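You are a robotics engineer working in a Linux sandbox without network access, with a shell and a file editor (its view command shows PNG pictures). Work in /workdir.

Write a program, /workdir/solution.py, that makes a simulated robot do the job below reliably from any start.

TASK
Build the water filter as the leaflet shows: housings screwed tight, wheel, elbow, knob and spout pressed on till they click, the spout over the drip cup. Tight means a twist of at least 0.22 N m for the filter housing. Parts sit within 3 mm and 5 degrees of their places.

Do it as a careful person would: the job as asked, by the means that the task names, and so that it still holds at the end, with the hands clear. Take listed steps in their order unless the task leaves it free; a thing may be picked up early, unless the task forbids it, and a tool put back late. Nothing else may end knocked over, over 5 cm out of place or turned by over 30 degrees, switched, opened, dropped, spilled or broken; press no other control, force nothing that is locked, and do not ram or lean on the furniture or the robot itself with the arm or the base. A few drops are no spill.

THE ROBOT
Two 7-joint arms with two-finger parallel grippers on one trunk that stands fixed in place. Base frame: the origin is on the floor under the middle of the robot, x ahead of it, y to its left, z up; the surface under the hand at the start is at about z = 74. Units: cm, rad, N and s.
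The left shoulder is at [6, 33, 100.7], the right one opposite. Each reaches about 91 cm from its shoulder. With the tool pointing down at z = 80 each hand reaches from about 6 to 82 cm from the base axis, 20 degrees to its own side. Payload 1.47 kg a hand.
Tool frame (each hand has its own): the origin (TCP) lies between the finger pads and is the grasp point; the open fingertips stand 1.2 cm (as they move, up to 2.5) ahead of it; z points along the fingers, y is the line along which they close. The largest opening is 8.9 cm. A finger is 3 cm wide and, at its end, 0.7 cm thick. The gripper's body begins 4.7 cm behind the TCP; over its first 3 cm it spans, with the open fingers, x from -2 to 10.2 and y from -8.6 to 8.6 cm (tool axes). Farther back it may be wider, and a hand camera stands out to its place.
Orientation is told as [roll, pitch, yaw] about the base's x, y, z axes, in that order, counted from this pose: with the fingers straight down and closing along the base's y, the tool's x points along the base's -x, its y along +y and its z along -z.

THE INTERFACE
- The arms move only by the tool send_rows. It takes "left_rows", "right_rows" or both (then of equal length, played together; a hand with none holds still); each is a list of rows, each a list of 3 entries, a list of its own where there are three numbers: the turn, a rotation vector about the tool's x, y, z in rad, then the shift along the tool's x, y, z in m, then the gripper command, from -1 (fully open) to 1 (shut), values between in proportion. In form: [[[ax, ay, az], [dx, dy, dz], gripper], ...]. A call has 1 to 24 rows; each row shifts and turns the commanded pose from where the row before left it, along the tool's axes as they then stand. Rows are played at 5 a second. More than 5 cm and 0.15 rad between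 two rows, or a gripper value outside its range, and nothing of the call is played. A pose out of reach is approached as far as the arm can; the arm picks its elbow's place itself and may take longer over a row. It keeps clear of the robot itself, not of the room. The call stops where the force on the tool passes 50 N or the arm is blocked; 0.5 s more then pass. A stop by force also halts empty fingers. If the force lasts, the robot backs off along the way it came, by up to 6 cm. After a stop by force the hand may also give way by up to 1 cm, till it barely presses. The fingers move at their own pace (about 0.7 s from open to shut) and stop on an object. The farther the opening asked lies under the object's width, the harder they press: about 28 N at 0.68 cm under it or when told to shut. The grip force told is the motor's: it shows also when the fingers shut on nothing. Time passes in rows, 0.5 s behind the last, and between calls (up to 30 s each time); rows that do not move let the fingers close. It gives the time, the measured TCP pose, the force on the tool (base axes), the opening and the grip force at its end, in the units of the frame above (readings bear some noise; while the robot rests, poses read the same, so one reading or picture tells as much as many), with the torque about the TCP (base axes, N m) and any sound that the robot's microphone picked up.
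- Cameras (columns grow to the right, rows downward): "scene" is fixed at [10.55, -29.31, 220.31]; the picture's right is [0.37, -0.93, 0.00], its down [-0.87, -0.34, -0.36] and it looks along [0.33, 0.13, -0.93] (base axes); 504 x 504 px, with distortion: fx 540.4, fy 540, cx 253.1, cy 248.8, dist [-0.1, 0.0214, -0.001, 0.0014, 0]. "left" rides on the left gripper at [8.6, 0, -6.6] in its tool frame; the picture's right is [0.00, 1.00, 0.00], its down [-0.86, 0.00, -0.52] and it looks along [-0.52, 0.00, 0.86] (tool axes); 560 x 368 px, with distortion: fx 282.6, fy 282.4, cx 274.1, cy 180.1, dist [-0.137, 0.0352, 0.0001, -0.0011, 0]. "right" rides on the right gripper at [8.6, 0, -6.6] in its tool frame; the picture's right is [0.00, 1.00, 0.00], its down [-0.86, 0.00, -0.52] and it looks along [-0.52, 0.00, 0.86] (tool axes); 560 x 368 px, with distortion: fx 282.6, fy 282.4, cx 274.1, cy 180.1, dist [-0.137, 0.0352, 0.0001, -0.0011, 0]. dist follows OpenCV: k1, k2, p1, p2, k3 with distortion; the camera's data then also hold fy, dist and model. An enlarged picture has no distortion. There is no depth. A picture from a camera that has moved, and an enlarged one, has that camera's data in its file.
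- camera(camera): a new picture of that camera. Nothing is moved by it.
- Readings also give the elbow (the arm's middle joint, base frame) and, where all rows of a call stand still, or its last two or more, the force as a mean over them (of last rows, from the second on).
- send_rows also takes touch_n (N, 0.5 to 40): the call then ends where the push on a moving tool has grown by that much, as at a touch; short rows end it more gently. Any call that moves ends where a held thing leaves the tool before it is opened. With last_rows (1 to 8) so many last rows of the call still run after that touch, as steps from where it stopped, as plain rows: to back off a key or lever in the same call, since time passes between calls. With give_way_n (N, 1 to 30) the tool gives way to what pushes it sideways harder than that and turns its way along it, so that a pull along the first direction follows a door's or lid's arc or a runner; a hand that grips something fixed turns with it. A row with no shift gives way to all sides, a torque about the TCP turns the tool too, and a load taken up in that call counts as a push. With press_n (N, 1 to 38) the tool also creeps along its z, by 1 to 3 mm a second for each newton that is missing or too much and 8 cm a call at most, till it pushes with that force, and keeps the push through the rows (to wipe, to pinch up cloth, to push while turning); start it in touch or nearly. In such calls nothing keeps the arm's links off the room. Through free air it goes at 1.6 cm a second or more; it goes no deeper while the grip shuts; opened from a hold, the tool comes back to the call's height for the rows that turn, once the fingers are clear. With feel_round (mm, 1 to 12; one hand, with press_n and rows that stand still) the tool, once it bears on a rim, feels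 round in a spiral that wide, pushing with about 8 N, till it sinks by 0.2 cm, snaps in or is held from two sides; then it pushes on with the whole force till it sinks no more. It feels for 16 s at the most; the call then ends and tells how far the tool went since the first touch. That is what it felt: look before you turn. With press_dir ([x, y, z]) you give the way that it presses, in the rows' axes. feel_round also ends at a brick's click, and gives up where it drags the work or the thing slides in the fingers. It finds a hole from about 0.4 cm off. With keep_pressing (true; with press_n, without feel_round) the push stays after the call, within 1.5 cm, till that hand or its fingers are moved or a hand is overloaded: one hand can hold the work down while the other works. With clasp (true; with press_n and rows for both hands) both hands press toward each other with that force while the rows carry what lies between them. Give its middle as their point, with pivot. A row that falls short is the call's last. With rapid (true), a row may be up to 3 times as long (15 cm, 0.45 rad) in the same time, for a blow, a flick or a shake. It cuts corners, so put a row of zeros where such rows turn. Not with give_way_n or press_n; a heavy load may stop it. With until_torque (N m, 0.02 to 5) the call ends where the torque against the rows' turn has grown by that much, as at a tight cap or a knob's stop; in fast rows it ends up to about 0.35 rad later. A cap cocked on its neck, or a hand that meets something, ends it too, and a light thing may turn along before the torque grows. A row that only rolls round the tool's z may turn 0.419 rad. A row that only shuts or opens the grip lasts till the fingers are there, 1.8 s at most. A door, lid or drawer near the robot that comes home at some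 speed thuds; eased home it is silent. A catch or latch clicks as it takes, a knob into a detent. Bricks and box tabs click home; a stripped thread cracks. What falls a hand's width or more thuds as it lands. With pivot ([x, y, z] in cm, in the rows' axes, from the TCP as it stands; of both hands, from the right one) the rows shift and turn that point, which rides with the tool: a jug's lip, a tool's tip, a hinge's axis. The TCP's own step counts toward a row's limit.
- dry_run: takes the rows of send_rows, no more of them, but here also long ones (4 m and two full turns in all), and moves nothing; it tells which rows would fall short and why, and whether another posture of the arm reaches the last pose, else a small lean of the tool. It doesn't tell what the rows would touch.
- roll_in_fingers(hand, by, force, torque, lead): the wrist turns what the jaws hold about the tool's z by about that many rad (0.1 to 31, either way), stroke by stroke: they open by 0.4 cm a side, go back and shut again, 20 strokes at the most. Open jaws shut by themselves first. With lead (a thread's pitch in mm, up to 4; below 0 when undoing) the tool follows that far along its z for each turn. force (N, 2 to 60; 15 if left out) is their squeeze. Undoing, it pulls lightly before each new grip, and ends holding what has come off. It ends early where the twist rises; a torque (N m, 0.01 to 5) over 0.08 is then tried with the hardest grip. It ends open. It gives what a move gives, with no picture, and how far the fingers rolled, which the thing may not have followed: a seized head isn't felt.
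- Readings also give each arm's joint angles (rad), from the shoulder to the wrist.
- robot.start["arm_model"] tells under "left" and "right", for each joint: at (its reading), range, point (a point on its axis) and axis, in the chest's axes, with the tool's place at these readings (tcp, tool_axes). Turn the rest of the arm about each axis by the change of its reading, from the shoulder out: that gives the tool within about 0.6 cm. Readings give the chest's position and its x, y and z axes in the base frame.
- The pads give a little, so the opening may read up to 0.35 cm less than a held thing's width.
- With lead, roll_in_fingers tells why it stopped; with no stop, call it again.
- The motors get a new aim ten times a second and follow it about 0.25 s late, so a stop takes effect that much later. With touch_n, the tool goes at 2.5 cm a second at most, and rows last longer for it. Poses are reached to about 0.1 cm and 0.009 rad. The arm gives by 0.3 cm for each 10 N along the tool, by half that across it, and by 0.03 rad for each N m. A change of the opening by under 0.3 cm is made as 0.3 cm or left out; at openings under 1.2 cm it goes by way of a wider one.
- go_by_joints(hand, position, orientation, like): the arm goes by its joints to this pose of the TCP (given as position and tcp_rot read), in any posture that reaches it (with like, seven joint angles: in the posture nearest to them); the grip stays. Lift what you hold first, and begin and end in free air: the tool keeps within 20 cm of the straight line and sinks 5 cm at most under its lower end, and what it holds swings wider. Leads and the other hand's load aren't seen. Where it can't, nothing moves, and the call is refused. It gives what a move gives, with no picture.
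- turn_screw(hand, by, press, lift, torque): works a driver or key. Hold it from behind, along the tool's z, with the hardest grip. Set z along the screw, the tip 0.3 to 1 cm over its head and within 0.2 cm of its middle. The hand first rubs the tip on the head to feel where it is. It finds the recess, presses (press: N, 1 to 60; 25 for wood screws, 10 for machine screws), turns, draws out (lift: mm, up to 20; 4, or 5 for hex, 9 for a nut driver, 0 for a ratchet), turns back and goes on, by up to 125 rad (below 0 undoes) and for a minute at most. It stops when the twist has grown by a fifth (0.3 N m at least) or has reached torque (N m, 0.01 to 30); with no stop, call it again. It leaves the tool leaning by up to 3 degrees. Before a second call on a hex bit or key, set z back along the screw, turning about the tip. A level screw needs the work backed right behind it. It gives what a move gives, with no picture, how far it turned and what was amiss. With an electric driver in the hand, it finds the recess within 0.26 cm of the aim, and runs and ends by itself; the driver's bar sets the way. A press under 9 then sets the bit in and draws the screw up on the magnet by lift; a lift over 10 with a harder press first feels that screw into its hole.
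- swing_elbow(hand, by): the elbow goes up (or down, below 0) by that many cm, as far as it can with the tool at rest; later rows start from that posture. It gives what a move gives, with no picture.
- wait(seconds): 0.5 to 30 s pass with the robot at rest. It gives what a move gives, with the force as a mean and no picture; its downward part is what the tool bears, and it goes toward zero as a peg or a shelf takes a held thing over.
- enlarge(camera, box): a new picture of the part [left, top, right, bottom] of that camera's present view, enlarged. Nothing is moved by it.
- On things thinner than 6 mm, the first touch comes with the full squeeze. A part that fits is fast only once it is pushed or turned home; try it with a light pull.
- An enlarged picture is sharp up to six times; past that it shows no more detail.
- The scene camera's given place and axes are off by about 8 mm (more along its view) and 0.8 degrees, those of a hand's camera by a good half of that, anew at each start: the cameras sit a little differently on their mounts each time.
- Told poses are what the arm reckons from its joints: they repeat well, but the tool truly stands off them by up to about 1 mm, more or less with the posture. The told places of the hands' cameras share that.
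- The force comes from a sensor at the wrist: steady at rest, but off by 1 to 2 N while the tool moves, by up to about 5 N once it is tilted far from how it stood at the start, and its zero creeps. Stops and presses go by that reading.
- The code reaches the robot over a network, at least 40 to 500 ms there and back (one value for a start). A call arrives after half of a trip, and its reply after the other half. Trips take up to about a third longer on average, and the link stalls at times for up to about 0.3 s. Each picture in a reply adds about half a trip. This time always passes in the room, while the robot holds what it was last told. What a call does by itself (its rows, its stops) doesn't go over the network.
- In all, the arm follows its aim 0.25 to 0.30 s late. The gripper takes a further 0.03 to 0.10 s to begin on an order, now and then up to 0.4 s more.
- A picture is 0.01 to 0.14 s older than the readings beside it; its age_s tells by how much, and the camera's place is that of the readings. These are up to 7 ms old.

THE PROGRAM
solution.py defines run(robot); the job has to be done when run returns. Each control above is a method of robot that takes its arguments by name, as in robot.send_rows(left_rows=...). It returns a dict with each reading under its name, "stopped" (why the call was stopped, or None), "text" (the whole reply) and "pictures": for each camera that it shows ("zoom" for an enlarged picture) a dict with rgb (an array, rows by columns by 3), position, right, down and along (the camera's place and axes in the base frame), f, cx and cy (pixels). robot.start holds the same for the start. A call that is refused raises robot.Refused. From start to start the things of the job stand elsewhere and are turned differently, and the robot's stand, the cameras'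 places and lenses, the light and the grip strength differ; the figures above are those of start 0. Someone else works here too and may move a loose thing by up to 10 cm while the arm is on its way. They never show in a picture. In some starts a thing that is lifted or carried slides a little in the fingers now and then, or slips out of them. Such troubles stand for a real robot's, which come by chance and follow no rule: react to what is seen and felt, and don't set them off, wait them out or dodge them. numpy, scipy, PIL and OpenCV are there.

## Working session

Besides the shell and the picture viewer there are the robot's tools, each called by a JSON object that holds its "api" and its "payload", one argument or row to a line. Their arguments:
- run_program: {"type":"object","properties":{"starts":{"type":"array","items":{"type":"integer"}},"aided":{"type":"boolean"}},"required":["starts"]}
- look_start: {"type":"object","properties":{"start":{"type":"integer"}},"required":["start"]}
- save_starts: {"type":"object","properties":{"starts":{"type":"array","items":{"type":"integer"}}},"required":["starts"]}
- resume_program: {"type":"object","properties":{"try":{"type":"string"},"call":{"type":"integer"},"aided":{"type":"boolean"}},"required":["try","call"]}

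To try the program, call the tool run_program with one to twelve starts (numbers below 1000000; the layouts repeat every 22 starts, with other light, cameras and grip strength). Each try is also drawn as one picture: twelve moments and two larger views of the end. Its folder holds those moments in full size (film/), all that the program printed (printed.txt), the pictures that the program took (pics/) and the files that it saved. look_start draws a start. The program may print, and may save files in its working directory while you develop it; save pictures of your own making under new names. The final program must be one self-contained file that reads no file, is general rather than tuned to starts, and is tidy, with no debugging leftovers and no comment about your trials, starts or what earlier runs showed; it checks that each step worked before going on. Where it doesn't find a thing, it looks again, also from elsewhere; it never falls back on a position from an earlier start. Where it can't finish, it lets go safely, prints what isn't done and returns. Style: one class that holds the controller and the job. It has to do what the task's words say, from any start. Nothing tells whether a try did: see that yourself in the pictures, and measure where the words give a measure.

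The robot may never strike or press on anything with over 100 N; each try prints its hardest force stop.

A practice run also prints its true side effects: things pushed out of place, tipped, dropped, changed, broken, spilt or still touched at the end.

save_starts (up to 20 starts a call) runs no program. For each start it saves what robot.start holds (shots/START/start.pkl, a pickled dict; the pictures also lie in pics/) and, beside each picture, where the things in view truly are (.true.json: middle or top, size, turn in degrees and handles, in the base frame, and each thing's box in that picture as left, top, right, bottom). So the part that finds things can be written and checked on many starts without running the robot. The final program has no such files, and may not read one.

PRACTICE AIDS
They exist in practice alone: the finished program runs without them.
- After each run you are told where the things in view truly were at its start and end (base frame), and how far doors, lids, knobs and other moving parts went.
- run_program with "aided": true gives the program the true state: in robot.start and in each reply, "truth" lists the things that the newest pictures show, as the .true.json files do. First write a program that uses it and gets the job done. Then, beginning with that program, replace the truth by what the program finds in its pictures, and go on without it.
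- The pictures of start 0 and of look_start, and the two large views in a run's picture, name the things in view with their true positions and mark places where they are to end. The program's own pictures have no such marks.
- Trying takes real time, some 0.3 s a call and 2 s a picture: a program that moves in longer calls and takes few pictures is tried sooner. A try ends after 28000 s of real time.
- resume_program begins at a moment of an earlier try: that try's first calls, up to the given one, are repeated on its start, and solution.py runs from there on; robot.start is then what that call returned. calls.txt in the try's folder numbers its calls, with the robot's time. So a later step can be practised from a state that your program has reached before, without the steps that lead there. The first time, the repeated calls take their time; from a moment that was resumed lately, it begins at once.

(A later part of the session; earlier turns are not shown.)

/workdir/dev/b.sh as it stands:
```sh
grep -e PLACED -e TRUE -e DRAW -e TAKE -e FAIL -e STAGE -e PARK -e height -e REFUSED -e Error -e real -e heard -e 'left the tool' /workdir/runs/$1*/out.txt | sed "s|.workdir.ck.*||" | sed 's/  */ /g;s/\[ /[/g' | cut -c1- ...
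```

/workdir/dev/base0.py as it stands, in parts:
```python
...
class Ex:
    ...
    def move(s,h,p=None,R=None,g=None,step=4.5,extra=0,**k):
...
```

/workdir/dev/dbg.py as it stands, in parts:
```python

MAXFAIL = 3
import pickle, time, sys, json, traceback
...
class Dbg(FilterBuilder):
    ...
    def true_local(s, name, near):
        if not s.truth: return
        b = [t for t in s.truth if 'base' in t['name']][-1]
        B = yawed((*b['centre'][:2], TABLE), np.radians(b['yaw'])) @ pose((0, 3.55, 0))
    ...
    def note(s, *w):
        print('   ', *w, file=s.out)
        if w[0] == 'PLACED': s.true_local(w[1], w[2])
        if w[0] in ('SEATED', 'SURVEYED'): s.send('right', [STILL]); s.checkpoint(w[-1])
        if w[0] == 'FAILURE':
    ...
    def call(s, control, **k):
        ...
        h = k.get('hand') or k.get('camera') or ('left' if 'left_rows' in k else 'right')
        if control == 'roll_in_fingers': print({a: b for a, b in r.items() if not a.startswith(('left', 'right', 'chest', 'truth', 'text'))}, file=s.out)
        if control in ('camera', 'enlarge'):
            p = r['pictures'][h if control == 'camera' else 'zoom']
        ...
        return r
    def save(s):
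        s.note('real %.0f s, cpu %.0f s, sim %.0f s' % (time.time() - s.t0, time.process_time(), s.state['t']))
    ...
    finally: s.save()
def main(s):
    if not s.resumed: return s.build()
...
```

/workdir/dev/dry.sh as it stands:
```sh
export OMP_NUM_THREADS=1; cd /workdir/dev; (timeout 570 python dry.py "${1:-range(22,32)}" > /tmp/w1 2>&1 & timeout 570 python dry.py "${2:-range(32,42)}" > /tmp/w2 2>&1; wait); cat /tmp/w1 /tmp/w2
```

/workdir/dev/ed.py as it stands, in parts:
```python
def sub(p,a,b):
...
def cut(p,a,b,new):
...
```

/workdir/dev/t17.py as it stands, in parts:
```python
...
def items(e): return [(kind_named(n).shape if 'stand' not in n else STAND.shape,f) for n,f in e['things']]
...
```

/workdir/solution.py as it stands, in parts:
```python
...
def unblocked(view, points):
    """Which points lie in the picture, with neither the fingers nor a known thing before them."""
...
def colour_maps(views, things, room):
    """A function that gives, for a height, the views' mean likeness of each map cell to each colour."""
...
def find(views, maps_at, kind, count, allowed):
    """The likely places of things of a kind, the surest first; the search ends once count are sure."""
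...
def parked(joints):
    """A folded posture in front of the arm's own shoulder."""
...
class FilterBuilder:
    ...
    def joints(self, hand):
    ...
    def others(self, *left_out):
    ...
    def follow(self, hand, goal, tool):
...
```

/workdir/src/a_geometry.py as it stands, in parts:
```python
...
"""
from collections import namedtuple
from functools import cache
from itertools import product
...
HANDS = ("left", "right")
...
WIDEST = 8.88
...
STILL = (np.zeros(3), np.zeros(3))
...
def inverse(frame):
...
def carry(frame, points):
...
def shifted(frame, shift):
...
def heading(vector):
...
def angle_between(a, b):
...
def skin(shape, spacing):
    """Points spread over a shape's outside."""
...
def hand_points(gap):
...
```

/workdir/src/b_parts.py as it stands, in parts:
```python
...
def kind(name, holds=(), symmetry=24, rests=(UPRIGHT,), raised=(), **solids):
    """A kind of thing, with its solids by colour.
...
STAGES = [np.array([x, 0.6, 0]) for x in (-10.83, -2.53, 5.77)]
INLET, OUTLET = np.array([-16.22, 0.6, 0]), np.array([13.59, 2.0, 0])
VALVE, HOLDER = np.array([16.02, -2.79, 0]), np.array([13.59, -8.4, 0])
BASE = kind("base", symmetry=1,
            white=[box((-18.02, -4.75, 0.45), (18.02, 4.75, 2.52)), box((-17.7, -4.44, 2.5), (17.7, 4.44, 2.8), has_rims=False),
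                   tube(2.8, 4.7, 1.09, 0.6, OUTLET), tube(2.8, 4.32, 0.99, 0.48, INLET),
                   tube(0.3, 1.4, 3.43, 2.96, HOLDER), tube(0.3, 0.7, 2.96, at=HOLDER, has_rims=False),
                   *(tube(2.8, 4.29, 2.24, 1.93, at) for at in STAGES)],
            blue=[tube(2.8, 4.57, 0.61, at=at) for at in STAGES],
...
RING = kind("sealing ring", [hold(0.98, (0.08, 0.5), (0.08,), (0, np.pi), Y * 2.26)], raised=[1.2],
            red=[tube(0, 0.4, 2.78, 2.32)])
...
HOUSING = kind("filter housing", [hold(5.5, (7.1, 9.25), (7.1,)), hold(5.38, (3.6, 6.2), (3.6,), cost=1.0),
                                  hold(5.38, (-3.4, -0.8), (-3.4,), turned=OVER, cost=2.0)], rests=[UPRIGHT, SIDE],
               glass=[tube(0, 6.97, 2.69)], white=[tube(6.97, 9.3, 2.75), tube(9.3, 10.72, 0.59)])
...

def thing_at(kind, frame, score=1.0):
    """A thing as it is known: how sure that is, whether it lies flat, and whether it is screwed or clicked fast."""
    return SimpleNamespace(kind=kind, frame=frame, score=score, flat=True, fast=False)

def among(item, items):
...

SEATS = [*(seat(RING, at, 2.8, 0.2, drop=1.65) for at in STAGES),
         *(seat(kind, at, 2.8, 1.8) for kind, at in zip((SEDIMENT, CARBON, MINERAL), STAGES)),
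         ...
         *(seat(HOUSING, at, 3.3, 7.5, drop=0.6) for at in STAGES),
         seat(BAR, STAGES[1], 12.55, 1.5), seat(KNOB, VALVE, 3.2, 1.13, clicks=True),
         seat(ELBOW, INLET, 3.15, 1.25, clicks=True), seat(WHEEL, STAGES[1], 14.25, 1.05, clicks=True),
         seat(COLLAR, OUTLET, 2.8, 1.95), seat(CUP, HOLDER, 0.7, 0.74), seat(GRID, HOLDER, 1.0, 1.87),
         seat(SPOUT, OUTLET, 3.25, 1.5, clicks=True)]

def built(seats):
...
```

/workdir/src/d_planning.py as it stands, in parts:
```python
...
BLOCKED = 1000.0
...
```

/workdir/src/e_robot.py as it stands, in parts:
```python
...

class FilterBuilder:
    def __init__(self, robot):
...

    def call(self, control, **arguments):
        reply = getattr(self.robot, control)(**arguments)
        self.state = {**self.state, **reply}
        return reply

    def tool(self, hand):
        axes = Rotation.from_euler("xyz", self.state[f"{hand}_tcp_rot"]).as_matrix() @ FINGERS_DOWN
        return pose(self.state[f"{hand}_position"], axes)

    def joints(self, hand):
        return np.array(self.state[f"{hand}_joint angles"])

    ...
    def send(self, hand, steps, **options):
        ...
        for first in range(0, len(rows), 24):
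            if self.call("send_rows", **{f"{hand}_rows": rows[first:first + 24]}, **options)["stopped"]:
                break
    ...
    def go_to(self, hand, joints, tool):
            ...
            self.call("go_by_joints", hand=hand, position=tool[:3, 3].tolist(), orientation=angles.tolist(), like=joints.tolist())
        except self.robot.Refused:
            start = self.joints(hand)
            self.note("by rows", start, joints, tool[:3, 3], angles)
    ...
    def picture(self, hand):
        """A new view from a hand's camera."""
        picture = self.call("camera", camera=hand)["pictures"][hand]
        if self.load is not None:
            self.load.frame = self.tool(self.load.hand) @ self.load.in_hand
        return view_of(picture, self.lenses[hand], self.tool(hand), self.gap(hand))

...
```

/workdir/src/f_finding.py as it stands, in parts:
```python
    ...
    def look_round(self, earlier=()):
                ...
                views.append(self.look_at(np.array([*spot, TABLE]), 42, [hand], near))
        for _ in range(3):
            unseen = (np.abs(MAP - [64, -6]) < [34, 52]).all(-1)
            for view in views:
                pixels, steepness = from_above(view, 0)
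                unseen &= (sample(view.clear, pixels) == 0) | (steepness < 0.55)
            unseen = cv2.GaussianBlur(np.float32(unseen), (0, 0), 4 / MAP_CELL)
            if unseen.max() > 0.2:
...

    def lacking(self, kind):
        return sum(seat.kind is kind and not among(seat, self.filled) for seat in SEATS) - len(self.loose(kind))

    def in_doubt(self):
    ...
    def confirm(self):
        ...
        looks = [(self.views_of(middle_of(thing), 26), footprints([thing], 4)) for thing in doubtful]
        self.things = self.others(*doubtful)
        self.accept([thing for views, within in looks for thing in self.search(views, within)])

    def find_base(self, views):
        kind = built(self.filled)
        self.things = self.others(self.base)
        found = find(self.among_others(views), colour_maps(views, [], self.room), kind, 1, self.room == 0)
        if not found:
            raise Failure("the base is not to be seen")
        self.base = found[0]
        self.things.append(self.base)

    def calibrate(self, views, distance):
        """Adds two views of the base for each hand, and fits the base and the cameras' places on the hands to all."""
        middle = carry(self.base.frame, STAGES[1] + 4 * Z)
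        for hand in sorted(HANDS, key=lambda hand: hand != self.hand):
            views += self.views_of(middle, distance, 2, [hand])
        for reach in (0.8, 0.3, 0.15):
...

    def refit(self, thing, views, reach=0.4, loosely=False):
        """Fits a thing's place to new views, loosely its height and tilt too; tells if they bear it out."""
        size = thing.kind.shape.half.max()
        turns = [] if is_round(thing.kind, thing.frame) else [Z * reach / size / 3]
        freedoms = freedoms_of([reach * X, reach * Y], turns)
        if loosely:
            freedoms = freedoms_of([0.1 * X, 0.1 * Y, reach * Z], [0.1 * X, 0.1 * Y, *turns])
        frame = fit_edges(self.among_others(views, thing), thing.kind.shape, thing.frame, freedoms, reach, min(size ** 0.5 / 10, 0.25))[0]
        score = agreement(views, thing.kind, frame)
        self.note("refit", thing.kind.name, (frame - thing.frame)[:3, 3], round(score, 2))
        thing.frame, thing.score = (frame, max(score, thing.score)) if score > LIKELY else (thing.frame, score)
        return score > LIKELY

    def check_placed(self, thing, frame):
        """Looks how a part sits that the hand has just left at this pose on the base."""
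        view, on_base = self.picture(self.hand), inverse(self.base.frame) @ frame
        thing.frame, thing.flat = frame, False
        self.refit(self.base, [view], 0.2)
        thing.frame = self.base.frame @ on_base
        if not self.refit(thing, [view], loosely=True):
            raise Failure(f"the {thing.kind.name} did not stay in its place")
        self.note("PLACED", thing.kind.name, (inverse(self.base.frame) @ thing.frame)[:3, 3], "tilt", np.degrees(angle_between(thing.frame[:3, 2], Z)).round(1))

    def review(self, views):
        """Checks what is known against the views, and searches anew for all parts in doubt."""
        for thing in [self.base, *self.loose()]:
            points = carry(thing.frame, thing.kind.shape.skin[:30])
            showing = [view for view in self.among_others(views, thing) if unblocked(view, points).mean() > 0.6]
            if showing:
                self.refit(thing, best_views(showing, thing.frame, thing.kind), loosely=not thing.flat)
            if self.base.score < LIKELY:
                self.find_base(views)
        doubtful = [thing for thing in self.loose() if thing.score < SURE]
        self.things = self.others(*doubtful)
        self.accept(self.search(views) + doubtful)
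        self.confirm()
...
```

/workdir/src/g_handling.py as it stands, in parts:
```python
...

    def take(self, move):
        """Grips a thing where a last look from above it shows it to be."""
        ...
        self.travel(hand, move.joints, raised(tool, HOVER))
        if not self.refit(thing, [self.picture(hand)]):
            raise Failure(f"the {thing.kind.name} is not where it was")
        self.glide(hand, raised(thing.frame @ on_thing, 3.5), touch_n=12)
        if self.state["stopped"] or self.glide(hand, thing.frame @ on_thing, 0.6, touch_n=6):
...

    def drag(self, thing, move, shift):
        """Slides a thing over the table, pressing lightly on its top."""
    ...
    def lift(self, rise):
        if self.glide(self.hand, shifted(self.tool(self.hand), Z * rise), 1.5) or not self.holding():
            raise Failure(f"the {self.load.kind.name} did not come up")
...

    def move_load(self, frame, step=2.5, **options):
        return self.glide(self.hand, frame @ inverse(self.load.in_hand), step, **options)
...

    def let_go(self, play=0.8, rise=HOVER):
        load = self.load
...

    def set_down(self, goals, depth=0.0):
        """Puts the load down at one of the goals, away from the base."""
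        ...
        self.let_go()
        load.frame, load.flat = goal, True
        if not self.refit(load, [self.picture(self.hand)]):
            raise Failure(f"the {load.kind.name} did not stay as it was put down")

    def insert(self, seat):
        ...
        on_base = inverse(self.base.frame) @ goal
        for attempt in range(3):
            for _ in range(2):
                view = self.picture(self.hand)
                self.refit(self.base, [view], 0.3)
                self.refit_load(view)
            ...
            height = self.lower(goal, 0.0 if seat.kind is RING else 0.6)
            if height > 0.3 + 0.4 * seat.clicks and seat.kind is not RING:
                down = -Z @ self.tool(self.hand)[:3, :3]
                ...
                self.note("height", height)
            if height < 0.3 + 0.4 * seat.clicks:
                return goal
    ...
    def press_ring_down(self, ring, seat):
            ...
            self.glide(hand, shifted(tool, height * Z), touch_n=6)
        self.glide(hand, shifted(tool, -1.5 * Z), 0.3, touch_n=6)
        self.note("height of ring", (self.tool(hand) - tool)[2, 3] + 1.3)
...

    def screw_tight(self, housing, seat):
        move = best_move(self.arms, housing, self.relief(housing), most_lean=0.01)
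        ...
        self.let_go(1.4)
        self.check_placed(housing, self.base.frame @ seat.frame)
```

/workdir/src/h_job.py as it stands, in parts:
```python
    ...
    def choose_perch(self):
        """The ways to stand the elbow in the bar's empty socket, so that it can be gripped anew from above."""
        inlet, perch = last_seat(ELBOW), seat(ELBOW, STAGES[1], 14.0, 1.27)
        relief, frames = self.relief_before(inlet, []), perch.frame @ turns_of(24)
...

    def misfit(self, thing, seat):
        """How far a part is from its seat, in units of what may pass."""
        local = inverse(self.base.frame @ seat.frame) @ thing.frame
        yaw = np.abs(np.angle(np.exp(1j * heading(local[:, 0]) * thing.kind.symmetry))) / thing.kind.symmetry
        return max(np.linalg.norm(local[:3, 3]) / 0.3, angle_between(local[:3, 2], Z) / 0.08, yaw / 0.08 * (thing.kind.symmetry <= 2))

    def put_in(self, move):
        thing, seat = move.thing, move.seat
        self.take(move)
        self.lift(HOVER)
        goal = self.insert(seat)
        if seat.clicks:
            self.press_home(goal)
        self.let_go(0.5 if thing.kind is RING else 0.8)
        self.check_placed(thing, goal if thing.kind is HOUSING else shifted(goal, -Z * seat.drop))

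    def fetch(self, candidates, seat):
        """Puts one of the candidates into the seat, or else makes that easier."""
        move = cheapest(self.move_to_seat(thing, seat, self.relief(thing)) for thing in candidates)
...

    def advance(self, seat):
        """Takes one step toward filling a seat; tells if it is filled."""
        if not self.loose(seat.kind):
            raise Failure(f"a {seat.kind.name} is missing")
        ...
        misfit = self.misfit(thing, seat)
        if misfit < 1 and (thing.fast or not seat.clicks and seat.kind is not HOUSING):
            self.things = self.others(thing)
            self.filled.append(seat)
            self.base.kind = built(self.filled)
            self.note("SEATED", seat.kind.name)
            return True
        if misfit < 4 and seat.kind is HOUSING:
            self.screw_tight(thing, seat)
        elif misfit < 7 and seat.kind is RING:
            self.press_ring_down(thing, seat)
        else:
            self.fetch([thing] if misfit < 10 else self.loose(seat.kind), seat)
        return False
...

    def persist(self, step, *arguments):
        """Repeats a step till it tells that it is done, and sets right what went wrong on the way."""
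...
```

```bash
cd /workdir; cat > /tmp/e.py <<'EOF'
import sys; sys.path.insert(0,'/workdir/dev')
from ed import *
cut('b_parts.py','         seat(BAR, STAGES[1], 12.55','         seat(SPOUT','''         seat(BAR, STAGES[1], 12.68, 1.4), seat(KNOB, VALVE, 3.1, 1.2, clicks=True),
         seat(ELBOW, INLET, 3.05, 1.3, clicks=True), seat(WHEEL, STAGES[1], 14.45, 1.0, clicks=True),
         seat(COLLAR, OUTLET, 2.8, 1.95), seat(CUP, HOLDER, 0.77, 0.7), seat(GRID, HOLDER, 1.15, 1.8),
''')
sub('b_parts.py','''    """A thing as it is known: how sure that is, whether it lies flat, and whether it is screwed or clicked fast."""''',
 '''    """A thing as it is known: how sure that is, whether it lies flat, and whether it is pressed or screwed fast."""''')
sub('h_job.py','seat(ELBOW, STAGES[1], 14.0, 1.27)','seat(ELBOW, STAGES[1], 14.15, 1.27)')
cut('e_robot.py','    def call(self','    def tool(self','''    def call(self, control, **arguments):
        """Uses a control; tells why it stopped, if it did."""
        try:
            self.state = {**self.state, **getattr(self.robot, control)(**arguments)}
        except self.robot.Refused as refusal:
            raise Refusal(f"{control} was refused ({refusal})") from refusal
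        if self.load is not None and re.search(r"heard:.*\\b(snap|click|pop)", self.state["text"]):
            self.load.fast = not re.search(r"heard:.*\\bpop", self.state["text"])
        return self.state["stopped"]

''')
sub('e_robot.py','''**options)["stopped"]:''','''**options):''')
sub('e_robot.py','''        except self.robot.Refused:
''','''        except Refusal:
''')
sub('e_robot.py','''class FilterBuilder:''','''class Refusal(Failure):
    """The robot would not do a call."""


class FilterBuilder:''')
sub('e_robot.py','''        picture = self.call("camera", camera=hand)["pictures"][hand]
''','''        self.call("camera", camera=hand)
''')
sub('e_robot.py','return view_of(picture, self.lenses','return view_of(self.state["pictures"][hand], self.lenses')
sub('a_geometry.py','from collections','import re\nfrom collections')
cut('f_finding.py','    def refit(self','    def review(','''    def refit(self, thing, views, reach=0.4, loosely=False):
        """Fits a thing's place to new views, loosely its height and tilt too; tells if they bear it out."""
        size = thing.kind.shape.half.max()
        turns = [] if is_round(thing.kind, thing.frame) else [Z * reach / size / 3]
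        freedoms = freedoms_of([reach * X, reach * Y], turns)
        if loosely:
            freedoms = freedoms_of([0.1 * X, 0.1 * Y, reach * Z], [0.03 * X, 0.03 * Y, *turns])
        frame = fit_edges(self.among_others(views, thing), thing.kind.shape, thing.frame, freedoms, reach, min(size ** 0.5 / 10, 0.25))[0]
        score = agreement(views, thing.kind, frame)
        self.note("refit", thing.kind.name, (frame - thing.frame)[:3, 3], round(score, 2))
        is_there = score > max(LIKELY, thing.score / 2)
        thing.frame, thing.score = (frame, max(score, thing.score)) if is_there else (thing.frame, score)
        return is_there

    def expect(self, thing, view, **options):
        if not self.refit(thing, [view], **options):
            raise Failure(f"the {thing.kind.name} is not where it should be")

    def check_placed(self, thing, frame):
        """Looks how a part sits that the hand has just left at this pose on the base."""
        view, on_base = self.picture(self.hand), inverse(self.base.frame) @ frame
        thing.frame, thing.flat, thing.score = frame, False, SURE
        self.expect(self.base, view, reach=0.2)
        thing.frame = self.base.frame @ on_base
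        self.expect(thing, view, loosely=True)
        self.note("PLACED", thing.kind.name, (inverse(self.base.frame) @ thing.frame)[:3, 3], "tilt", np.degrees(angle_between(thing.frame[:3, 2], Z)).round(1),
                  "yaw", np.degrees(heading((inverse(self.base.frame) @ thing.frame)[:, 0])).round(1))

''')
sub('f_finding.py','''            if showing:
                self.refit(thing, best_views(showing, thing.frame, thing.kind), loosely=not thing.flat)
            if self.base.score < LIKELY:
                self.find_base(views)
''','''            if showing and not self.refit(thing, best_views(showing, thing.frame, thing.kind), loosely=not thing.flat):
                thing.score = min(thing.score, LIKELY)
                if thing is self.base:
                    self.find_base(views)
''')
sub('f_finding.py','self.accept(self.search(views) + doubtful)','self.accept(self.search(views) + [thing for thing in doubtful if thing.score > LIKELY])')
g='g_handling.py'
cut(g,'    def take(self','    def drag(','''    def roomy_opening(self, thing, tool, width, plays):
        """The widest of these openings for which the fingers have room beside a thing."""
        relief, openings = self.relief(thing), np.minimum(width + np.array(plays), WIDEST).round(1)
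        costs = [crowding(relief, carry(tool, hand_points(opening)), (BLOCKED, 1, 0, 0)) for opening in openings]
        costs = np.array(costs) - 0.5 * np.array(plays)
        return openings[costs.argmin() if costs.min() < BLOCKED / 2 else -1]

    def take(self, move):
        """Grips a thing where a last look from above it shows it to be."""
        thing, hand, grasp = move.thing, move.hand, move.grasp
        self.note("TAKE", thing.kind.name, hand, "cost", round(move.cost, 1), "lean", round(np.degrees(grasp.lean)), "w", grasp.width, thing.frame[:3, 3])
        tool = move.frame @ grasp.tool
        on_thing = inverse(thing.frame) @ tool
        self.set_opening(hand, self.roomy_opening(thing, tool, grasp.width, (2.4, 2.0, 1.6, 1.3, 1.0)))
        self.travel(hand, move.joints, raised(tool, HOVER))
        self.expect(thing, self.picture(hand))
        self.glide(hand, raised(thing.frame @ on_thing, 3.5), touch_n=12)
        if self.state["stopped"] or self.glide(hand, thing.frame @ on_thing, 0.6, touch_n=6):
            raise Failure(f"the fingers met something on their way to the {thing.kind.name}")
        self.set_opening(hand, 0)
        thing.hand, thing.grasp, thing.in_hand, self.load = hand, grasp, inverse(self.tool(hand)) @ thing.frame, thing
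        thing.in_hand[1, 3] = inverse(on_thing)[1, 3]
        if not self.holding():
            raise Failure(f"the fingers did not close on the {thing.kind.name}")

''')
sub(g,'''        if not self.refit(thing, [self.picture(hand)]):
            raise Failure(f"the {thing.kind.name} is not where it was")
''','''        self.expect(thing, self.picture(hand))
''')
sub(g,'Z * rise), 1.5) or not self.holding():','Z * rise), 1.5, touch_n=15) or not self.holding():')
cut(g,'    def let_go(','    def set_down(','''    def let_go(self):
        load, tool = self.load, self.tool(self.hand)
        load.frame, self.load = self.load_frame(), None
        plays = (0.5,) if load.kind is RING else (2.4, 1.6, 1.0, 0.7)
        self.set_opening(self.hand, self.roomy_opening(load, tool, load.grasp.width, plays))
        if self.glide(self.hand, raised(tool, HOVER), 1.5, touch_n=6):
            raise Failure(f"the fingers caught on the {load.kind.name}")

''')
sub(g,'''        if not self.refit(load, [self.picture(self.hand)]):
            raise Failure(f"the {load.kind.name} did not stay as it was put down")
''','''        self.expect(load, self.picture(self.hand))
''')
sub(g,'load.frame, load.flat = goal, True','load.frame, load.flat, load.score = goal, True, SURE')
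sub(g,'self.refit(self.base, [view], 0.3)','self.expect(self.base, view, reach=0.3)')
sub(g,'for attempt in range(3):','for _ in range(3):')
sub(g,'if height < 0.3 + 0.4 * seat.clicks:','if height < 0.5 + 0.2 * seat.clicks:')
sub(g,'if height > 0.3 + 0.4 * seat.clicks and','if height > 0.3 + 0.2 * seat.clicks and')
cut(g,'        self.glide(hand, shifted(tool, -1.5 * Z), 0.3','    def screw_tight','''        self.glide(hand, shifted(tool, -1.7 * Z), 0.3, touch_n=7)
        self.note("height of ring", (self.tool(hand) - tool)[2, 3] + 1.3)
        ring.fast = (self.tool(hand) - tool)[2, 3] < -1.1
        self.glide(hand, shifted(tool, HOVER * Z))
        self.check_placed(ring, self.base.frame @ seat.frame)

    def press_home(self):
        """Pushes the load on, harder and harder, till it clicks."""
        down = (-Z @ self.tool(self.hand)[:3, :3]).tolist()
        for force in (16, 22, 28, 36):
            if not self.load.fast:
                self.send(self.hand, [STILL] * 5, press_n=force, press_dir=down)
        if not self.load.fast:
            raise Failure(f"the {self.load.kind.name} did not click")

''')
cut(g,'        for _ in range(2):\n            if self.call("roll','        self.check_placed(housing','''        for _ in range(3):
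            if self.call("roll_in_fingers", hand=self.hand, by=31, torque=TIGHT, lead=1.8):
                break
        housing.fast = "torque asked" in (self.state["stopped"] or "")
        self.let_go()
''')
sub('b_parts.py','SEATS = [','TIGHT = 0.3\nSEATS = [')
h='h_job.py'
cut(h,'    def misfit(','    def fetch(self','''    def misfit(self, thing, seat):
        """How far a part shows from its seat, in units of what a picture can tell."""
        local, middle = inverse(self.base.frame @ seat.frame) @ thing.frame, thing.kind.shape.skin[:200].mean(0)
        yaw = np.abs(np.angle(np.exp(1j * heading(local[:, 0]) * thing.kind.symmetry))) / thing.kind.symmetry
        return max(np.linalg.norm(carry(local, middle) - middle) / 0.55, angle_between(local[:3, 2], Z) / 0.14,
                   yaw / 0.1 * (thing.kind.symmetry <= 2))

    def put_in(self, move):
        thing, seat = move.thing, move.seat
        self.take(move)
        self.lift(HOVER)
        goal = self.insert(seat)
        if seat.clicks:
            self.press_home()
        self.let_go()
        self.check_placed(thing, goal if thing.kind is HOUSING else shifted(goal, -Z * seat.drop))

''')
sub(h,'not seat.clicks and seat.kind is not HOUSING):','not seat.clicks and seat.kind not in (RING, HOUSING)):')
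sub(h,'misfit < 4 and seat.kind is HOUSING','misfit < 2 and seat.kind is HOUSING')
sub(h,'misfit < 7 and seat.kind is RING','misfit < 3.5 and seat.kind is RING')
sub(h,'if misfit < 10 else','if misfit < 6 else')
EOF
python /tmp/e.py; grep -n "in (RING" src/*.py; grep -n -B2 -A8 "def call" dev/dbg.py | head -5
```

```text
src/h_job.py:155:        if misfit < 1 and (thing.fast or not seat.clicks and seat.kind not in (RING, HOUSING)):
55-            s.fails = getattr(s, 'fails', 0) + 1
56-            if s.fails > MAXFAIL: raise SystemError('enough')
57:    def call(s, control, **k):
58-        try: r = super().call(control, **k)
59-        except s.robot.Refused as e:
```

```bash
cd /workdir; cat > /tmp/e.py <<'EOF'
import sys; sys.path.insert(0,'/workdir/dev')
from ed import *
f='f_finding.py'
cut(f,'    def find_base(','    def calibrate(','''    def find_base(self, views):
        """Finds the base in the views; where they do not show it, more are added from elsewhere."""
        kind = built(self.filled)
        self.things = self.others(self.base)
        for _ in range(3):
            found = find(self.among_others(views), colour_maps(views, [], self.room), kind, 1, self.room == 0)
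            if found:
                self.base = found[0]
                self.things.append(self.base)
                return
            views += self.look_round(views)
        raise Failure("the base is not to be seen")

''')
sub(f,'''        return sum(seat.kind is kind and not among(seat, self.filled) for seat in SEATS) - len(self.loose(kind))
''','''        return sum(seat.kind is kind for seat in self.open_seats()) - len(self.loose(kind))
''')
sub(f,'''    def lacking(self''','''    def open_seats(self):
        return [seat for seat in SEATS if not among(seat, self.filled)]

    def set_filled(self, seats):
        self.filled, self.base.kind = seats, built(seats)

    def lacking(self''')
sub(f,'''    def review(self''','''    def shows_in_seat(self, seat, views):
        """How well the views bear out a part in this seat; None where they cannot tell."""
        frame = self.base.frame @ seat.frame
        for view in views:
            view.blockers = [(BASE.shape, self.base.frame), *((thing.kind.shape, thing.frame) for thing in self.loose()),
                             *((other.kind.shape, self.base.frame @ other.frame) for other in self.filled if other is not seat)]
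        showing = [view for view in views if unblocked(view, carry(frame, seat.kind.shape.skin[:60])).mean() > 0.4]
        if showing:
            frame = fit_edges(showing, seat.kind.shape, frame, freedoms_of(0.1 * np.eye(3)), 0.2)[0]
            return agreement(showing, seat.kind, frame)
        return None

    def check_seats(self, views):
        """Counts a seat as open again where its part has gone, and notes lacking parts that have landed in their seats."""
        scores = [self.shows_in_seat(seat, views) for seat in self.filled]
        self.note("SEATS", *[f"{seat.kind.name[-6:]} {score:.2f}" for seat, score in zip(self.filled, scores) if score is not None])
        self.set_filled([seat for seat, score in zip(self.filled, scores) if score is None or score > 0.2])
        for seat in self.open_seats():
            score = self.lacking(seat.kind) and self.shows_in_seat(seat, views)
            if score and score > SURE:
                self.accept([thing_at(seat.kind, self.base.frame @ seat.frame, score, flat=False)])

    def review(self''')
sub(f,'''        self.things = self.others(*doubtful)
        self.accept(self.search(views) + [''','''        self.things = self.others(*doubtful)
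        self.check_seats(views)
        self.accept(self.search(views) + [''')
sub('b_parts.py','def thing_at(kind, frame, score=1.0)','def thing_at(kind, frame, score=1.0, flat=True)')
sub('b_parts.py','flat=True, fast=False','flat=flat, fast=False')
h='h_job.py'
cut(h,'    def advance(','        if not self.loose(seat.kind)','''    def advance(self):
        """Takes one step toward filling the first open seat; tells if it is filled."""
        seat = self.open_seats()[0]
''')
sub(h,'''            self.filled.append(seat)
            self.base.kind = built(self.filled)
''','''            self.set_filled([*self.filled, seat])
''')
sub(h,'''                    self.let_go()
            return''','''                    self.let_go()
            return''')
cut(h,'    def persist(',None,'''    def inspect(self):
        """Looks the filter over from three sides."""
        self.review(self.views_of(carry(self.base.frame, (0, -2, 8)), 32, 3))
        return True

    def persist(self, step):
        """Repeats a step till it tells that it is done, and sets right what went wrong on the way."""
        troubled, last = None, "a part cannot be brought to its place"
        for _ in range(12):
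            try:
                if troubled is not None:
                    self.free_hand()
                    self.look_again(troubled)
                    troubled = None
                if step():
                    return
            except Failure as failure:
                print(f"Trying again: {failure}.")
                self.note("FAILURE", failure)
                troubled, last = self.tool(self.hand)[:3, 3], failure
        raise Failure(last)

    def build(self):
        self.survey()
        self.perch = self.choose_perch()
        self.note("SURVEYED")
        self.persist(self.fetch_early)
        self.fill_seats()

    def fill_seats(self):
        for _ in range(2 * len(SEATS)):
            if self.open_seats():
                self.persist(self.advance)
                if not self.open_seats():
                    self.persist(self.inspect)

    def withdraw(self):
        """Lets go of all and folds both arms back, as far as that can be."""
        with suppress(Failure):
            if self.load is not None:
                self.free_hand()
        for hand in sorted(HANDS, key=lambda hand: hand != self.hand):
            with suppress(Failure):
                self.follow(hand, parked(self.joints(hand)), None)

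    def work(self):
        try:
            self.build()
        except Failure as failure:
            print(f"Giving up: {failure}.")
        self.withdraw()
        if self.open_seats():
            print("Not in place:", ", ".join(seat.kind.name for seat in self.open_seats()) + ".")
        else:
            print("The water filter is built.")


def run(robot):
    FilterBuilder(robot).work()
''')
sub('a_geometry.py','from functools','from contextlib import suppress\nfrom functools')
p='/workdir/dev/dbg.py';s=open(p).read()
s=s.replace('''        try: r = super().call(control, **k)
        except s.robot.Refused as e:''','''        s.state.pop('truth', None)
        try: super().call(control, **k); r = s.state
        except Refusal as e:''').replace('''file=s.out)
        return r
''','''file=s.out)
        return r['stopped']
''').replace("        if control == 'roll_in_fingers': print({a: b for a, b in r.items() if not a.startswith(('left', 'right', 'chest', 'truth', 'text'))}, file=s.out)\n",'').replace('MAXFAIL = 3','MAXFAIL = 7')
s=s[:s.index('def main(s)')]+'''def main(s): s.work()
'''
s=s.replace('''    def save(s):''','''    def build(s):
        if not s.resumed: return super().build()
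        if not s.filled: s.persist(s.fetch_early)
        s.fill_seats()
    def look_again(s, point):
        super().look_again(point)
        for seat in SEATS:
            if s.lacking(seat.kind) and seat is last_seat(seat.kind): s.note('LACKING', seat.kind.name, [(t['centre'], t['tilt']) for t in s.truth if seat.kind.name in t['name']])
    def save(s):''')
s=s.replace("b = [t for t in s.truth if 'base' in t['name']][-1]","b = [t for t in s.truth if 'filter base' in t['name']][-1]")
open(p,'w').write(s)
EOF
python /tmp/e.py; rm -f ck/*; sh mk.sh dev/x0.py; python -m pyflakes solution.py 2>&1 | head; sed -i 's/-e TRUE /-e TRUE -e LACKING -e SEATS -e ROUTE /' dev/b.sh
```

```text
python3.13: No module named pyflakes
```

{"api": "run_program", "payload": {
  "starts": [22,23,24,26,27,30],
  "aided": true
}}

```text
start 22: the program ran to its end; ended at 324 s after 137 calls; force stops 0; side effects: wf rest is still touched; picture: runs/030_start22/film.png
truly, at the start (base frame, cm): water filter base middle [62.9, -14.2, 76.4], turned -86.0 degrees; sealing ring middle [47.8, 28.2, 75.4], turned 95.0 degrees; sediment cartridge middle [92.6, 25.4, 77.5], turned 107.0 degrees; cartridge cap middle [86.9, -40.4, 75.1], turned -107.0 degrees; sealing ring middle [48.5, 20.7, 75.4], turned 95.0 degrees; carbon cartridge middle [46.1, -0.8, 77.5], turned 16.0 degrees; cartridge cap middle [48.0, -47.4, 75.1], turned -41.0 degrees; sealing ring middle [49.1, 13.3, 75.4], turned 95.0 degrees; mineral cartridge middle [70.4, 26.5, 77.5], turned 25.0 degrees; cartridge cap middle [56.3, -50.3, 75.1], turned -76.0 degrees; top bar middle [75.4, -13.5, 75.4], turned -90.0 degrees; spout collar middle [47.6, -25.9, 75.0], turned -167.0 degrees; drip cup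 middle [40.2, -13.4, 75.1], turned 115.0 degrees; drip grid middle [86.0, -51.9, 75.3], turned 15.0 degrees; filter housing middle [65.8, 19.6, 76.7], turned 3.0 degrees; filter housing middle [70.3, 10.4, 76.7], turned 9.0 degrees
truly, at the end (base frame, cm): water filter base middle [62.9, -14.2, 76.4], turned -86.0 degrees; sealing ring middle [47.9, 28.2, 75.4], turned 95.0 degrees; sediment cartridge middle [92.6, 25.4, 77.5], turned 107.0 degrees; cartridge cap middle [86.9, -40.4, 75.1], turned -107.0 degrees; sealing ring middle [48.5, 20.7, 75.4], turned 95.0 degrees; carbon cartridge middle [46.1, -0.8, 77.5], turned 16.0 degrees; cartridge cap middle [48.0, -47.4, 75.1], turned -41.0 degrees; sealing ring middle [49.2, 13.3, 75.4], turned 95.0 degrees; mineral cartridge middle [70.4, 26.5, 77.5], turned 25.0 degrees; cartridge cap middle [56.3, -50.3, 75.1], turned -76.0 degrees; top bar middle [38.1, 3.7, 75.4], turned -105.0 degrees; spout collar middle [47.6, -25.9, 75.0], turned -167.0 degrees; drip cup middle [40.2, -13.4, 75.1], turned 115.0 degrees; drip grid middle [86.0, -51.9, 75.3], turned 15.0 degrees; filter housing middle [65.8, 19.6, 76.7], turned 3.0 degrees; filter housing middle [70.3, 10.4, 76.7], turned 9.0 degrees
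Trying again: the fingers met something on their way to the sealing ring.
Trying again: the fingers met something on their way to the sealing ring.
Trying again: the fingers met something on their way to the sealing ring.
Trying again: the fingers met something on their way to the sealing ring.
Trying again: the fingers met something on their way to the sealing ring.
Trying again: the fingers met something on their way to the sealing ring.
Trying again: the fingers met something on their way to the sealing ring.
Trying again: the fingers met something on their way to the sealing ring.
solution.py", line 1936, in build
    if not s.resumed: return super().build()
                             ~~~~~~~~~~~~~^^
  File "solution.py", line 1829, in build
    self.fill_seats()
    ~~~~~~~~~~~~~~~^^
  File "solution.py", line 1834, in fill_seats
    self.persist(self.advance)
    ~~~~~~~~~~~~^^^^^^^^^^^^^^
  File "solution.py", line 1820, in persist
    self.note("FAILURE", failure)
    ~~~~~~~~~^^^^^^^^^^^^^^^^^^^^
  File "solution.py", line 1916, in note
    if s.fails > MAXFAIL: raise SystemError('enough')
                          ^^^^^^^^^^^^^^^^^^^^^^^^^^^
SystemError: enough

start 23: the program ran to its end; ended at 665 s after 299 calls; force stops 0; side effects: wf rest is still touched; picture: runs/030_start23/film.png
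truly, at the start (base frame, cm): water filter base middle [61.4, -8.5, 76.4], turned -90.0 degrees; sealing ring middle [56.0, 32.5, 75.4], turned 88.0 degrees; sediment cartridge middle [43.9, 10.4, 77.5], turned 54.0 degrees; cartridge cap middle [46.4, -50.7, 75.1], turned 31.0 degrees; sealing ring middle [55.8, 25.0, 75.4], turned 88.0 degrees; carbon cartridge middle [42.2, -4.8, 77.5], turned 167.0 degrees; cartridge cap middle [38.0, -17.4, 75.1], turned -134.0 degrees; sealing ring middle [55.6, 17.5, 75.4], turned 88.0 degrees; mineral cartridge middle [74.8, 11.0, 77.5], turned -68.0 degrees; cartridge cap middle [46.8, -27.4, 75.1], turned 96.0 degrees; top bar middle [76.3, -4.5, 75.4], turned -89.0 degrees; spout collar middle [74.2, -20.6, 75.0], turned 111.0 degrees; drip cup middle [46.7, -15.2, 75.1], turned -94.0 degrees; drip grid middle [55.9, -42.0, 75.3], turned 74.0 degrees; filter housing middle [46.3, 34.6, 76.7], turned 89.0 degrees; filter housing middle [84.4, 23.4, 76.7], turned 92.0 degrees
truly, at the end (base frame, cm): water filter base middle [61.4, -8.5, 76.4], turned -90.0 degrees; sealing ring middle [56.2, 32.5, 75.4], turned 88.0 degrees; sediment cartridge middle [43.9, 10.4, 77.5], turned 54.0 degrees; cartridge cap middle [46.4, -50.7, 75.1], turned 31.0 degrees; cartridge cap middle [38.0, -17.4, 75.1], turned -134.0 degrees; cartridge cap middle [46.8, -27.4, 75.1], turned 96.0 degrees; top bar middle [46.3, 1.8, 75.4], turned -16.0 degrees; spout collar middle [74.2, -20.6, 75.0], turned 111.0 degrees; drip cup middle [46.7, -15.2, 75.1], turned -94.0 degrees; drip grid middle [55.9, -42.0, 75.3], turned 74.0 degrees; filter housing middle [46.3, 34.6, 76.7], turned 89.0 degrees; filter housing middle [84.4, 23.4, 76.7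], turned 92.0 degrees; filter housing middle [65.3, 23.9, 76.7], turned 103.0 degrees; month wheel middle [73.9, -31.3, 75.6], turned -59.0 degrees; inlet elbow middle [78.1, -40.0, 74.8], turned 133.0 degrees; filter spout middle [69.4, -42.4, 81.5], turned -175.0 degrees
Trying again: the fingers met something on their way to the sealing ring.
Trying again: the fingers met something on their way to the sealing ring.
Trying again: the fingers met something on their way to the sealing ring.
Trying again: the fingers met something on their way to the sealing ring.
Trying again: the fingers met something on their way to the sealing ring.
Trying again: the fingers met something on their way to the sealing ring.
Trying again: the fingers met something on their way to the sealing ring.
Trying again: the fingers met something on their way to the sealing ring.
solution.py", line 1936, in build
    if not s.resumed: return super().build()
                             ~~~~~~~~~~~~~^^
  File "solution.py", line 1829, in build
    self.fill_seats()
    ~~~~~~~~~~~~~~~^^
  File "solution.py", line 1834, in fill_seats
    self.persist(self.advance)
    ~~~~~~~~~~~~^^^^^^^^^^^^^^
  File "solution.py", line 1820, in persist
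    self.note("FAILURE", failure)
    ~~~~~~~~~^^^^^^^^^^^^^^^^^^^^
  File "solution.py", line 1916, in note
    if s.fails > MAXFAIL: raise SystemError('enough')
                          ^^^^^^^^^^^^^^^^^^^^^^^^^^^
SystemError: enough

start 24: the program ran to its end; ended at 1411 s after 640 calls; force stops 0; side effects: none; picture: runs/030_start24/film.png
truly, at the start (base frame, cm): water filter base middle [62.2, -2.8, 76.4], turned -94.0 degrees; sealing ring middle [54.4, 35.5, 75.4], turned 90.0 degrees; sediment cartridge middle [34.9, 24.6, 77.5], turned -12.0 degrees; cartridge cap middle [62.9, -27.4, 75.1], turned -177.0 degrees; sealing ring middle [54.4, 28.0, 75.4], turned 90.0 degrees; carbon cartridge middle [48.5, 10.9, 77.5], turned 78.0 degrees; cartridge cap middle [62.8, -33.3, 75.1], turned 180.0 degrees; sealing ring middle [54.4, 20.5, 75.4], turned 90.0 degrees; mineral cartridge middle [43.9, 36.6, 77.5], turned -96.0 degrees; cartridge cap middle [62.5, -44.4, 75.1], turned -147.0 degrees; top bar middle [75.7, -7.0, 75.4], turned -86.0 degrees; spout collar middle [48.0, -5.6, 75.0], turned 178.0 degrees; drip cup middle [56.0, -35.4, 75.1], turned 94.0 degrees; drip grid middle [41.2, -41.4, 75.3], turned 150.0 degrees; filter housing middle [85.2, 24.1, 76.7], turned 6.0 degrees; filter housing middle [86.6, 37.0, 76.7], turned 155.0 degrees
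truly, at the end (base frame, cm): water filter base middle [62.2, -2.7, 76.4], turned -94.0 degrees; sealing ring middle [65.9, -8.7, 77.0], turned 91.0 degrees; sediment cartridge middle [67.1, 7.8, 80.3], turned -107.0 degrees; cartridge cap middle [67.1, 7.7, 84.1], turned -93.0 degrees; sealing ring middle [66.4, -0.5, 77.0], turned 25.0 degrees; carbon cartridge middle [66.5, -0.5, 80.3], turned -16.0 degrees; cartridge cap middle [66.5, -0.5, 84.1], turned 85.0 degrees; sealing ring middle [67.1, 7.8, 77.0], turned 23.0 degrees; mineral cartridge middle [66.0, -8.7, 80.3], turned -69.0 degrees; cartridge cap middle [66.0, -8.7, 84.1], turned -166.0 degrees; top bar middle [66.4, -0.5, 88.1], turned 86.0 degrees; spout collar middle [48.0, -5.6, 75.0], turned 178.0 degrees; drip cup middle [56.0, -35.4, 75.1], turned 94.0 degrees; drip grid middle [41.2, -41.4, 75.3], turned 150.0 degrees; filter housing middle [67.1, 7.8, 82.7], turned 78.0 degrees; filter housing middle [65.9, -8.8, 82.7], turned 78.0 degrees
Trying again: the filter housing cannot be brought to its place.
Trying again: the base is not where it should be.
Trying again: the base is not where it should be.
Trying again: a sealing ring is missing.
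Trying again: a sealing ring is missing.
Trying again: a sealing ring is missing.
Trying again: a sealing ring is missing.
Trying again: a sealing ring is missing.
solution.py", line 1936, in build
    if not s.resumed: return super().build()
                             ~~~~~~~~~~~~~^^
  File "solution.py", line 1829, in build
    self.fill_seats()
    ~~~~~~~~~~~~~~~^^
  File "solution.py", line 1834, in fill_seats
    self.persist(self.advance)
    ~~~~~~~~~~~~^^^^^^^^^^^^^^
  File "solution.py", line 1820, in persist
    self.note("FAILURE", failure)
    ~~~~~~~~~^^^^^^^^^^^^^^^^^^^^
  File "solution.py", line 1916, in note
    if s.fails > MAXFAIL: raise SystemError('enough')
                          ^^^^^^^^^^^^^^^^^^^^^^^^^^^
SystemError: enough

start 26: the program ran to its end; ended at 888 s after 470 calls; force stops 0; side effects: none; picture: runs/030_start26/film.png
truly, at the start (base frame, cm): water filter base middle [62.6, -3.3, 76.4], turned -90.0 degrees; sealing ring middle [56.6, 37.1, 75.4], turned 112.0 degrees; sediment cartridge middle [48.6, 21.8, 77.5], turned 25.0 degrees; cartridge cap middle [42.9, -22.6, 75.1], turned 18.0 degrees; sealing ring middle [59.4, 30.1, 75.4], turned 112.0 degrees; carbon cartridge middle [42.3, 12.5, 77.5], turned 78.0 degrees; cartridge cap middle [62.6, -32.6, 75.1], turned -172.0 degrees; sealing ring middle [62.1, 23.1, 75.4], turned 112.0 degrees; mineral cartridge middle [73.0, 24.5, 77.5], turned -175.0 degrees; cartridge cap middle [37.8, -42.3, 75.1], turned -89.0 degrees; top bar middle [74.7, -5.8, 75.4], turned -86.0 degrees; spout collar middle [55.7, -42.0, 75.0], turned -35.0 degrees; drip cup middle [55.2, -32.4, 75.1], turned -81.0 degrees; drip grid middle [46.8, -36.2, 75.3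], turned -136.0 degrees; filter housing middle [82.9, 23.5, 76.7], turned -5.0 degrees; filter housing middle [78.8, 35.7, 76.7], turned 22.0 degrees
truly, at the end (base frame, cm): water filter base middle [62.6, -3.2, 76.4], turned -89.0 degrees; sealing ring middle [66.8, -8.9, 77.0], turned 125.0 degrees; sediment cartridge middle [66.7, 7.6, 80.3], turned -64.0 degrees; cartridge cap middle [66.6, 7.6, 84.1], turned 94.0 degrees; sealing ring middle [66.7, -0.6, 77.0], turned 39.0 degrees; carbon cartridge middle [66.7, -0.7, 80.3], turned -12.0 degrees; cartridge cap middle [66.7, -0.6, 84.1], turned 98.0 degrees; sealing ring middle [66.7, 7.7, 77.0], turned 38.0 degrees; mineral cartridge middle [66.8, -8.9, 80.3], turned -175.0 degrees; cartridge cap middle [66.8, -8.9, 84.1], turned -120.0 degrees; top bar middle [54.1, 2.7, 75.4], turned -90.0 degrees; spout collar middle [55.7, -42.0, 75.0], turned -35.0 degrees; drip cup middle [55.2, -32.4, 75.1], turned -81.0 degrees; drip grid middle [46.8, -36.2, 75.3], turned -136.0 degrees; filter housing middle [82.9, 23.5, 76.7], turned -5.0 degrees; filter housing middle [66.7, -0.7, 83.3], turned 91.0 degrees
Trying again: the base is not where it should be.
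Trying again: a sealing ring is missing.
Trying again: a sealing ring is missing.
Trying again: a sealing ring is missing.
Trying again: a sealing ring is missing.
Trying again: a sealing ring is missing.
Trying again: a sealing ring is missing.
Trying again: a sealing ring is missing.
solution.py", line 1936, in build
    if not s.resumed: return super().build()
                             ~~~~~~~~~~~~~^^
  File "solution.py", line 1829, in build
    self.fill_seats()
    ~~~~~~~~~~~~~~~^^
  File "solution.py", line 1834, in fill_seats
    self.persist(self.advance)
    ~~~~~~~~~~~~^^^^^^^^^^^^^^
  File "solution.py", line 1820, in persist
    self.note("FAILURE", failure)
    ~~~~~~~~~^^^^^^^^^^^^^^^^^^^^
  File "solution.py", line 1916, in note
    if s.fails > MAXFAIL: raise SystemError('enough')
                          ^^^^^^^^^^^^^^^^^^^^^^^^^^^
SystemError: enough

start 27: the program ran to its end; ended at 700 s after 376 calls; force stops 0; side effects: none; picture: runs/030_start27/film.png
truly, at the start (base frame, cm): water filter base middle [48.1, 0.7, 76.4], turned 176.0 degrees; sealing ring middle [55.5, 31.5, 75.4], turned 90.0 degrees; sediment cartridge middle [41.5, 26.2, 77.5], turned -103.0 degrees; cartridge cap middle [47.4, -17.8, 75.1], turned -156.0 degrees; sealing ring middle [55.5, 24.0, 75.4], turned 90.0 degrees; carbon cartridge middle [46.8, 17.0, 77.5], turned 91.0 degrees; cartridge cap middle [52.0, -32.7, 75.1], turned -168.0 degrees; sealing ring middle [55.5, 16.5, 75.4], turned 90.0 degrees; mineral cartridge middle [62.9, 21.1, 77.5], turned 116.0 degrees; cartridge cap middle [64.0, -21.5, 75.1], turned 43.0 degrees; top bar middle [73.4, -5.8, 75.4], turned -92.0 degrees; spout collar middle [35.4, -34.8, 75.0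], turned 66.0 degrees; drip cup middle [85.1, -33.4, 75.1], turned -178.0 degrees; drip grid middle [63.0, -37.2, 75.3], turned -55.0 degrees; filter housing middle [66.7, 33.7, 76.7], turned -96.0 degrees; filter housing middle [89.0, 29.1, 76.7], turned -88.0 degrees
truly, at the end (base frame, cm): water filter base middle [48.1, 0.7, 76.4], turned 176.0 degrees; sealing ring middle [58.5, -5.7, 78.2], turned -83.0 degrees; cartridge cap middle [47.4, -17.8, 75.1], turned -156.0 degrees; sealing ring middle [58.6, -3.6, 78.7], turned -74.0 degrees; cartridge cap middle [52.0, -32.7, 75.1], turned -168.0 degrees; sealing ring middle [50.2, -3.6, 77.0], turned -93.0 degrees; mineral cartridge middle [62.9, 21.1, 77.5], turned 116.0 degrees; cartridge cap middle [64.0, -21.5, 75.1], turned 43.0 degrees; top bar middle [73.4, -5.8, 75.4], turned -92.0 degrees; spout collar middle [35.4, -34.8, 75.0], turned 66.0 degrees; drip cup middle [85.1, -33.4, 75.1], turned -178.0 degrees; drip grid middle [63.0, -37.2, 75.3], turned -55.0 degrees; filter housing middle [66.7, 33.7, 76.7], turned -96.0 degrees; filter housing middle [89.0, 29.1, 76.7], turned -88.0 degrees; filter housing middle [74.5, 16.7, 76.7], turned 75.0 degrees; month wheel middle [64.4, -15.1, 75.1], turned 89.0 degrees
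Trying again: the sealing ring left the fingers.
Trying again: the sealing ring does not go into its place.
Trying again: the sealing ring does not go into its place.
Trying again: the sealing ring does not go into its place.
Trying again: a sealing ring is missing.
Trying again: a sealing ring is missing.
Trying again: a sealing ring is missing.
Trying again: the sealing ring is not where it should be.
solution.py", line 1936, in build
    if not s.resumed: return super().build()
                             ~~~~~~~~~~~~~^^
  File "solution.py", line 1829, in build
    self.fill_seats()
    ~~~~~~~~~~~~~~~^^
  File "solution.py", line 1834, in fill_seats
    self.persist(self.advance)
    ~~~~~~~~~~~~^^^^^^^^^^^^^^
  File "solution.py", line 1820, in persist
    self.note("FAILURE", failure)
    ~~~~~~~~~^^^^^^^^^^^^^^^^^^^^
  File "solution.py", line 1916, in note
    if s.fails > MAXFAIL: raise SystemError('enough')
                          ^^^^^^^^^^^^^^^^^^^^^^^^^^^
SystemError: enough

start 30: the program ran to its end; ended at 827 s after 428 calls; force stops 1, the hardest at 50 N; side effects: none; picture: runs/030_start30/film.png
truly, at the start (base frame, cm): water filter base middle [51.7, 0.5, 76.4], turned -1.0 degrees; sealing ring middle [51.0, 37.9, 75.4], turned 102.0 degrees; sediment cartridge middle [87.4, 35.4, 77.5], turned -33.0 degrees; cartridge cap middle [56.6, -38.4, 75.1], turned 8.0 degrees; sealing ring middle [52.7, 30.5, 75.4], turned 102.0 degrees; carbon cartridge middle [64.1, 20.7, 77.5], turned -116.0 degrees; cartridge cap middle [83.1, -33.7, 75.1], turned 87.0 degrees; sealing ring middle [54.3, 23.2, 75.4], turned 102.0 degrees; mineral cartridge middle [61.6, 14.6, 77.5], turned -112.0 degrees; cartridge cap middle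 [38.3, -41.9, 75.1], turned -94.0 degrees; top bar middle [73.4, -1.3, 75.4], turned -91.0 degrees; spout collar middle [58.6, -15.3, 75.0], turned 12.0 degrees; drip cup middle [91.2, -31.6, 75.1], turned 79.0 degrees; drip grid middle [46.6, -20.8, 75.3], turned -127.0 degrees; filter housing middle [39.4, 24.9, 76.7], turned 141.0 degrees; filter housing middle [63.1, 35.0, 76.7], turned -111.0 degrees
truly, at the end (base frame, cm): water filter base middle [51.7, 0.6, 76.4], turned -1.0 degrees; sealing ring middle [41.0, 5.0, 77.0], turned 102.0 degrees; sediment cartridge middle [41.0, 5.0, 80.3], turned -34.0 degrees; cartridge cap middle [41.1, 4.9, 84.1], turned 67.0 degrees; sealing ring middle [57.7, 4.7, 78.0], turned 106.0 degrees; carbon cartridge middle [49.4, 4.8, 80.3], turned -118.0 degrees; cartridge cap middle [49.4, 4.8, 84.1], turned 85.0 degrees; sealing ring middle [49.4, 4.8, 77.0], turned 100.0 degrees; mineral cartridge middle [57.7, 4.6, 80.3], turned -113.0 degrees; cartridge cap middle [57.7, 4.6, 84.1], turned -95.0 degrees; top bar middle [73.4, -1.3, 75.4], turned -91.0 degrees; spout collar middle [58.6, -15.3, 75.0], turned 12.0 degrees; drip cup middle [91.2, -31.6, 75.1], turned 79.0 degrees; drip grid middle [46.6, -20.8, 75.3], turned -127.0 degrees; filter housing middle [41.0, 4.9, 82.7], turned 168.0 degrees; filter housing middle [63.1, 35.0, 76.7], turned -111.0 degrees
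Trying again: the base is not where it should be.
Trying again: a sealing ring is missing.
Trying again: a sealing ring is missing.
Trying again: the right arm was stopped on its way.
Trying again: a sealing ring is missing.
Trying again: a sealing ring is missing.
Trying again: a sealing ring is missing.
Trying again: the right arm was stopped on its way.
solution.py", line 1936, in build
    if not s.resumed: return super().build()
                             ~~~~~~~~~~~~~^^
  File "solution.py", line 1829, in build
    self.fill_seats()
    ~~~~~~~~~~~~~~~^^
  File "solution.py", line 1834, in fill_seats
    self.persist(self.advance)
    ~~~~~~~~~~~~^^^^^^^^^^^^^^
  File "solution.py", line 1820, in persist
    self.note("FAILURE", failure)
    ~~~~~~~~~^^^^^^^^^^^^^^^^^^^^
  File "solution.py", line 1916, in note
    if s.fails > MAXFAIL: raise SystemError('enough')
                          ^^^^^^^^^^^^^^^^^^^^^^^^^^^
SystemError: enough
```

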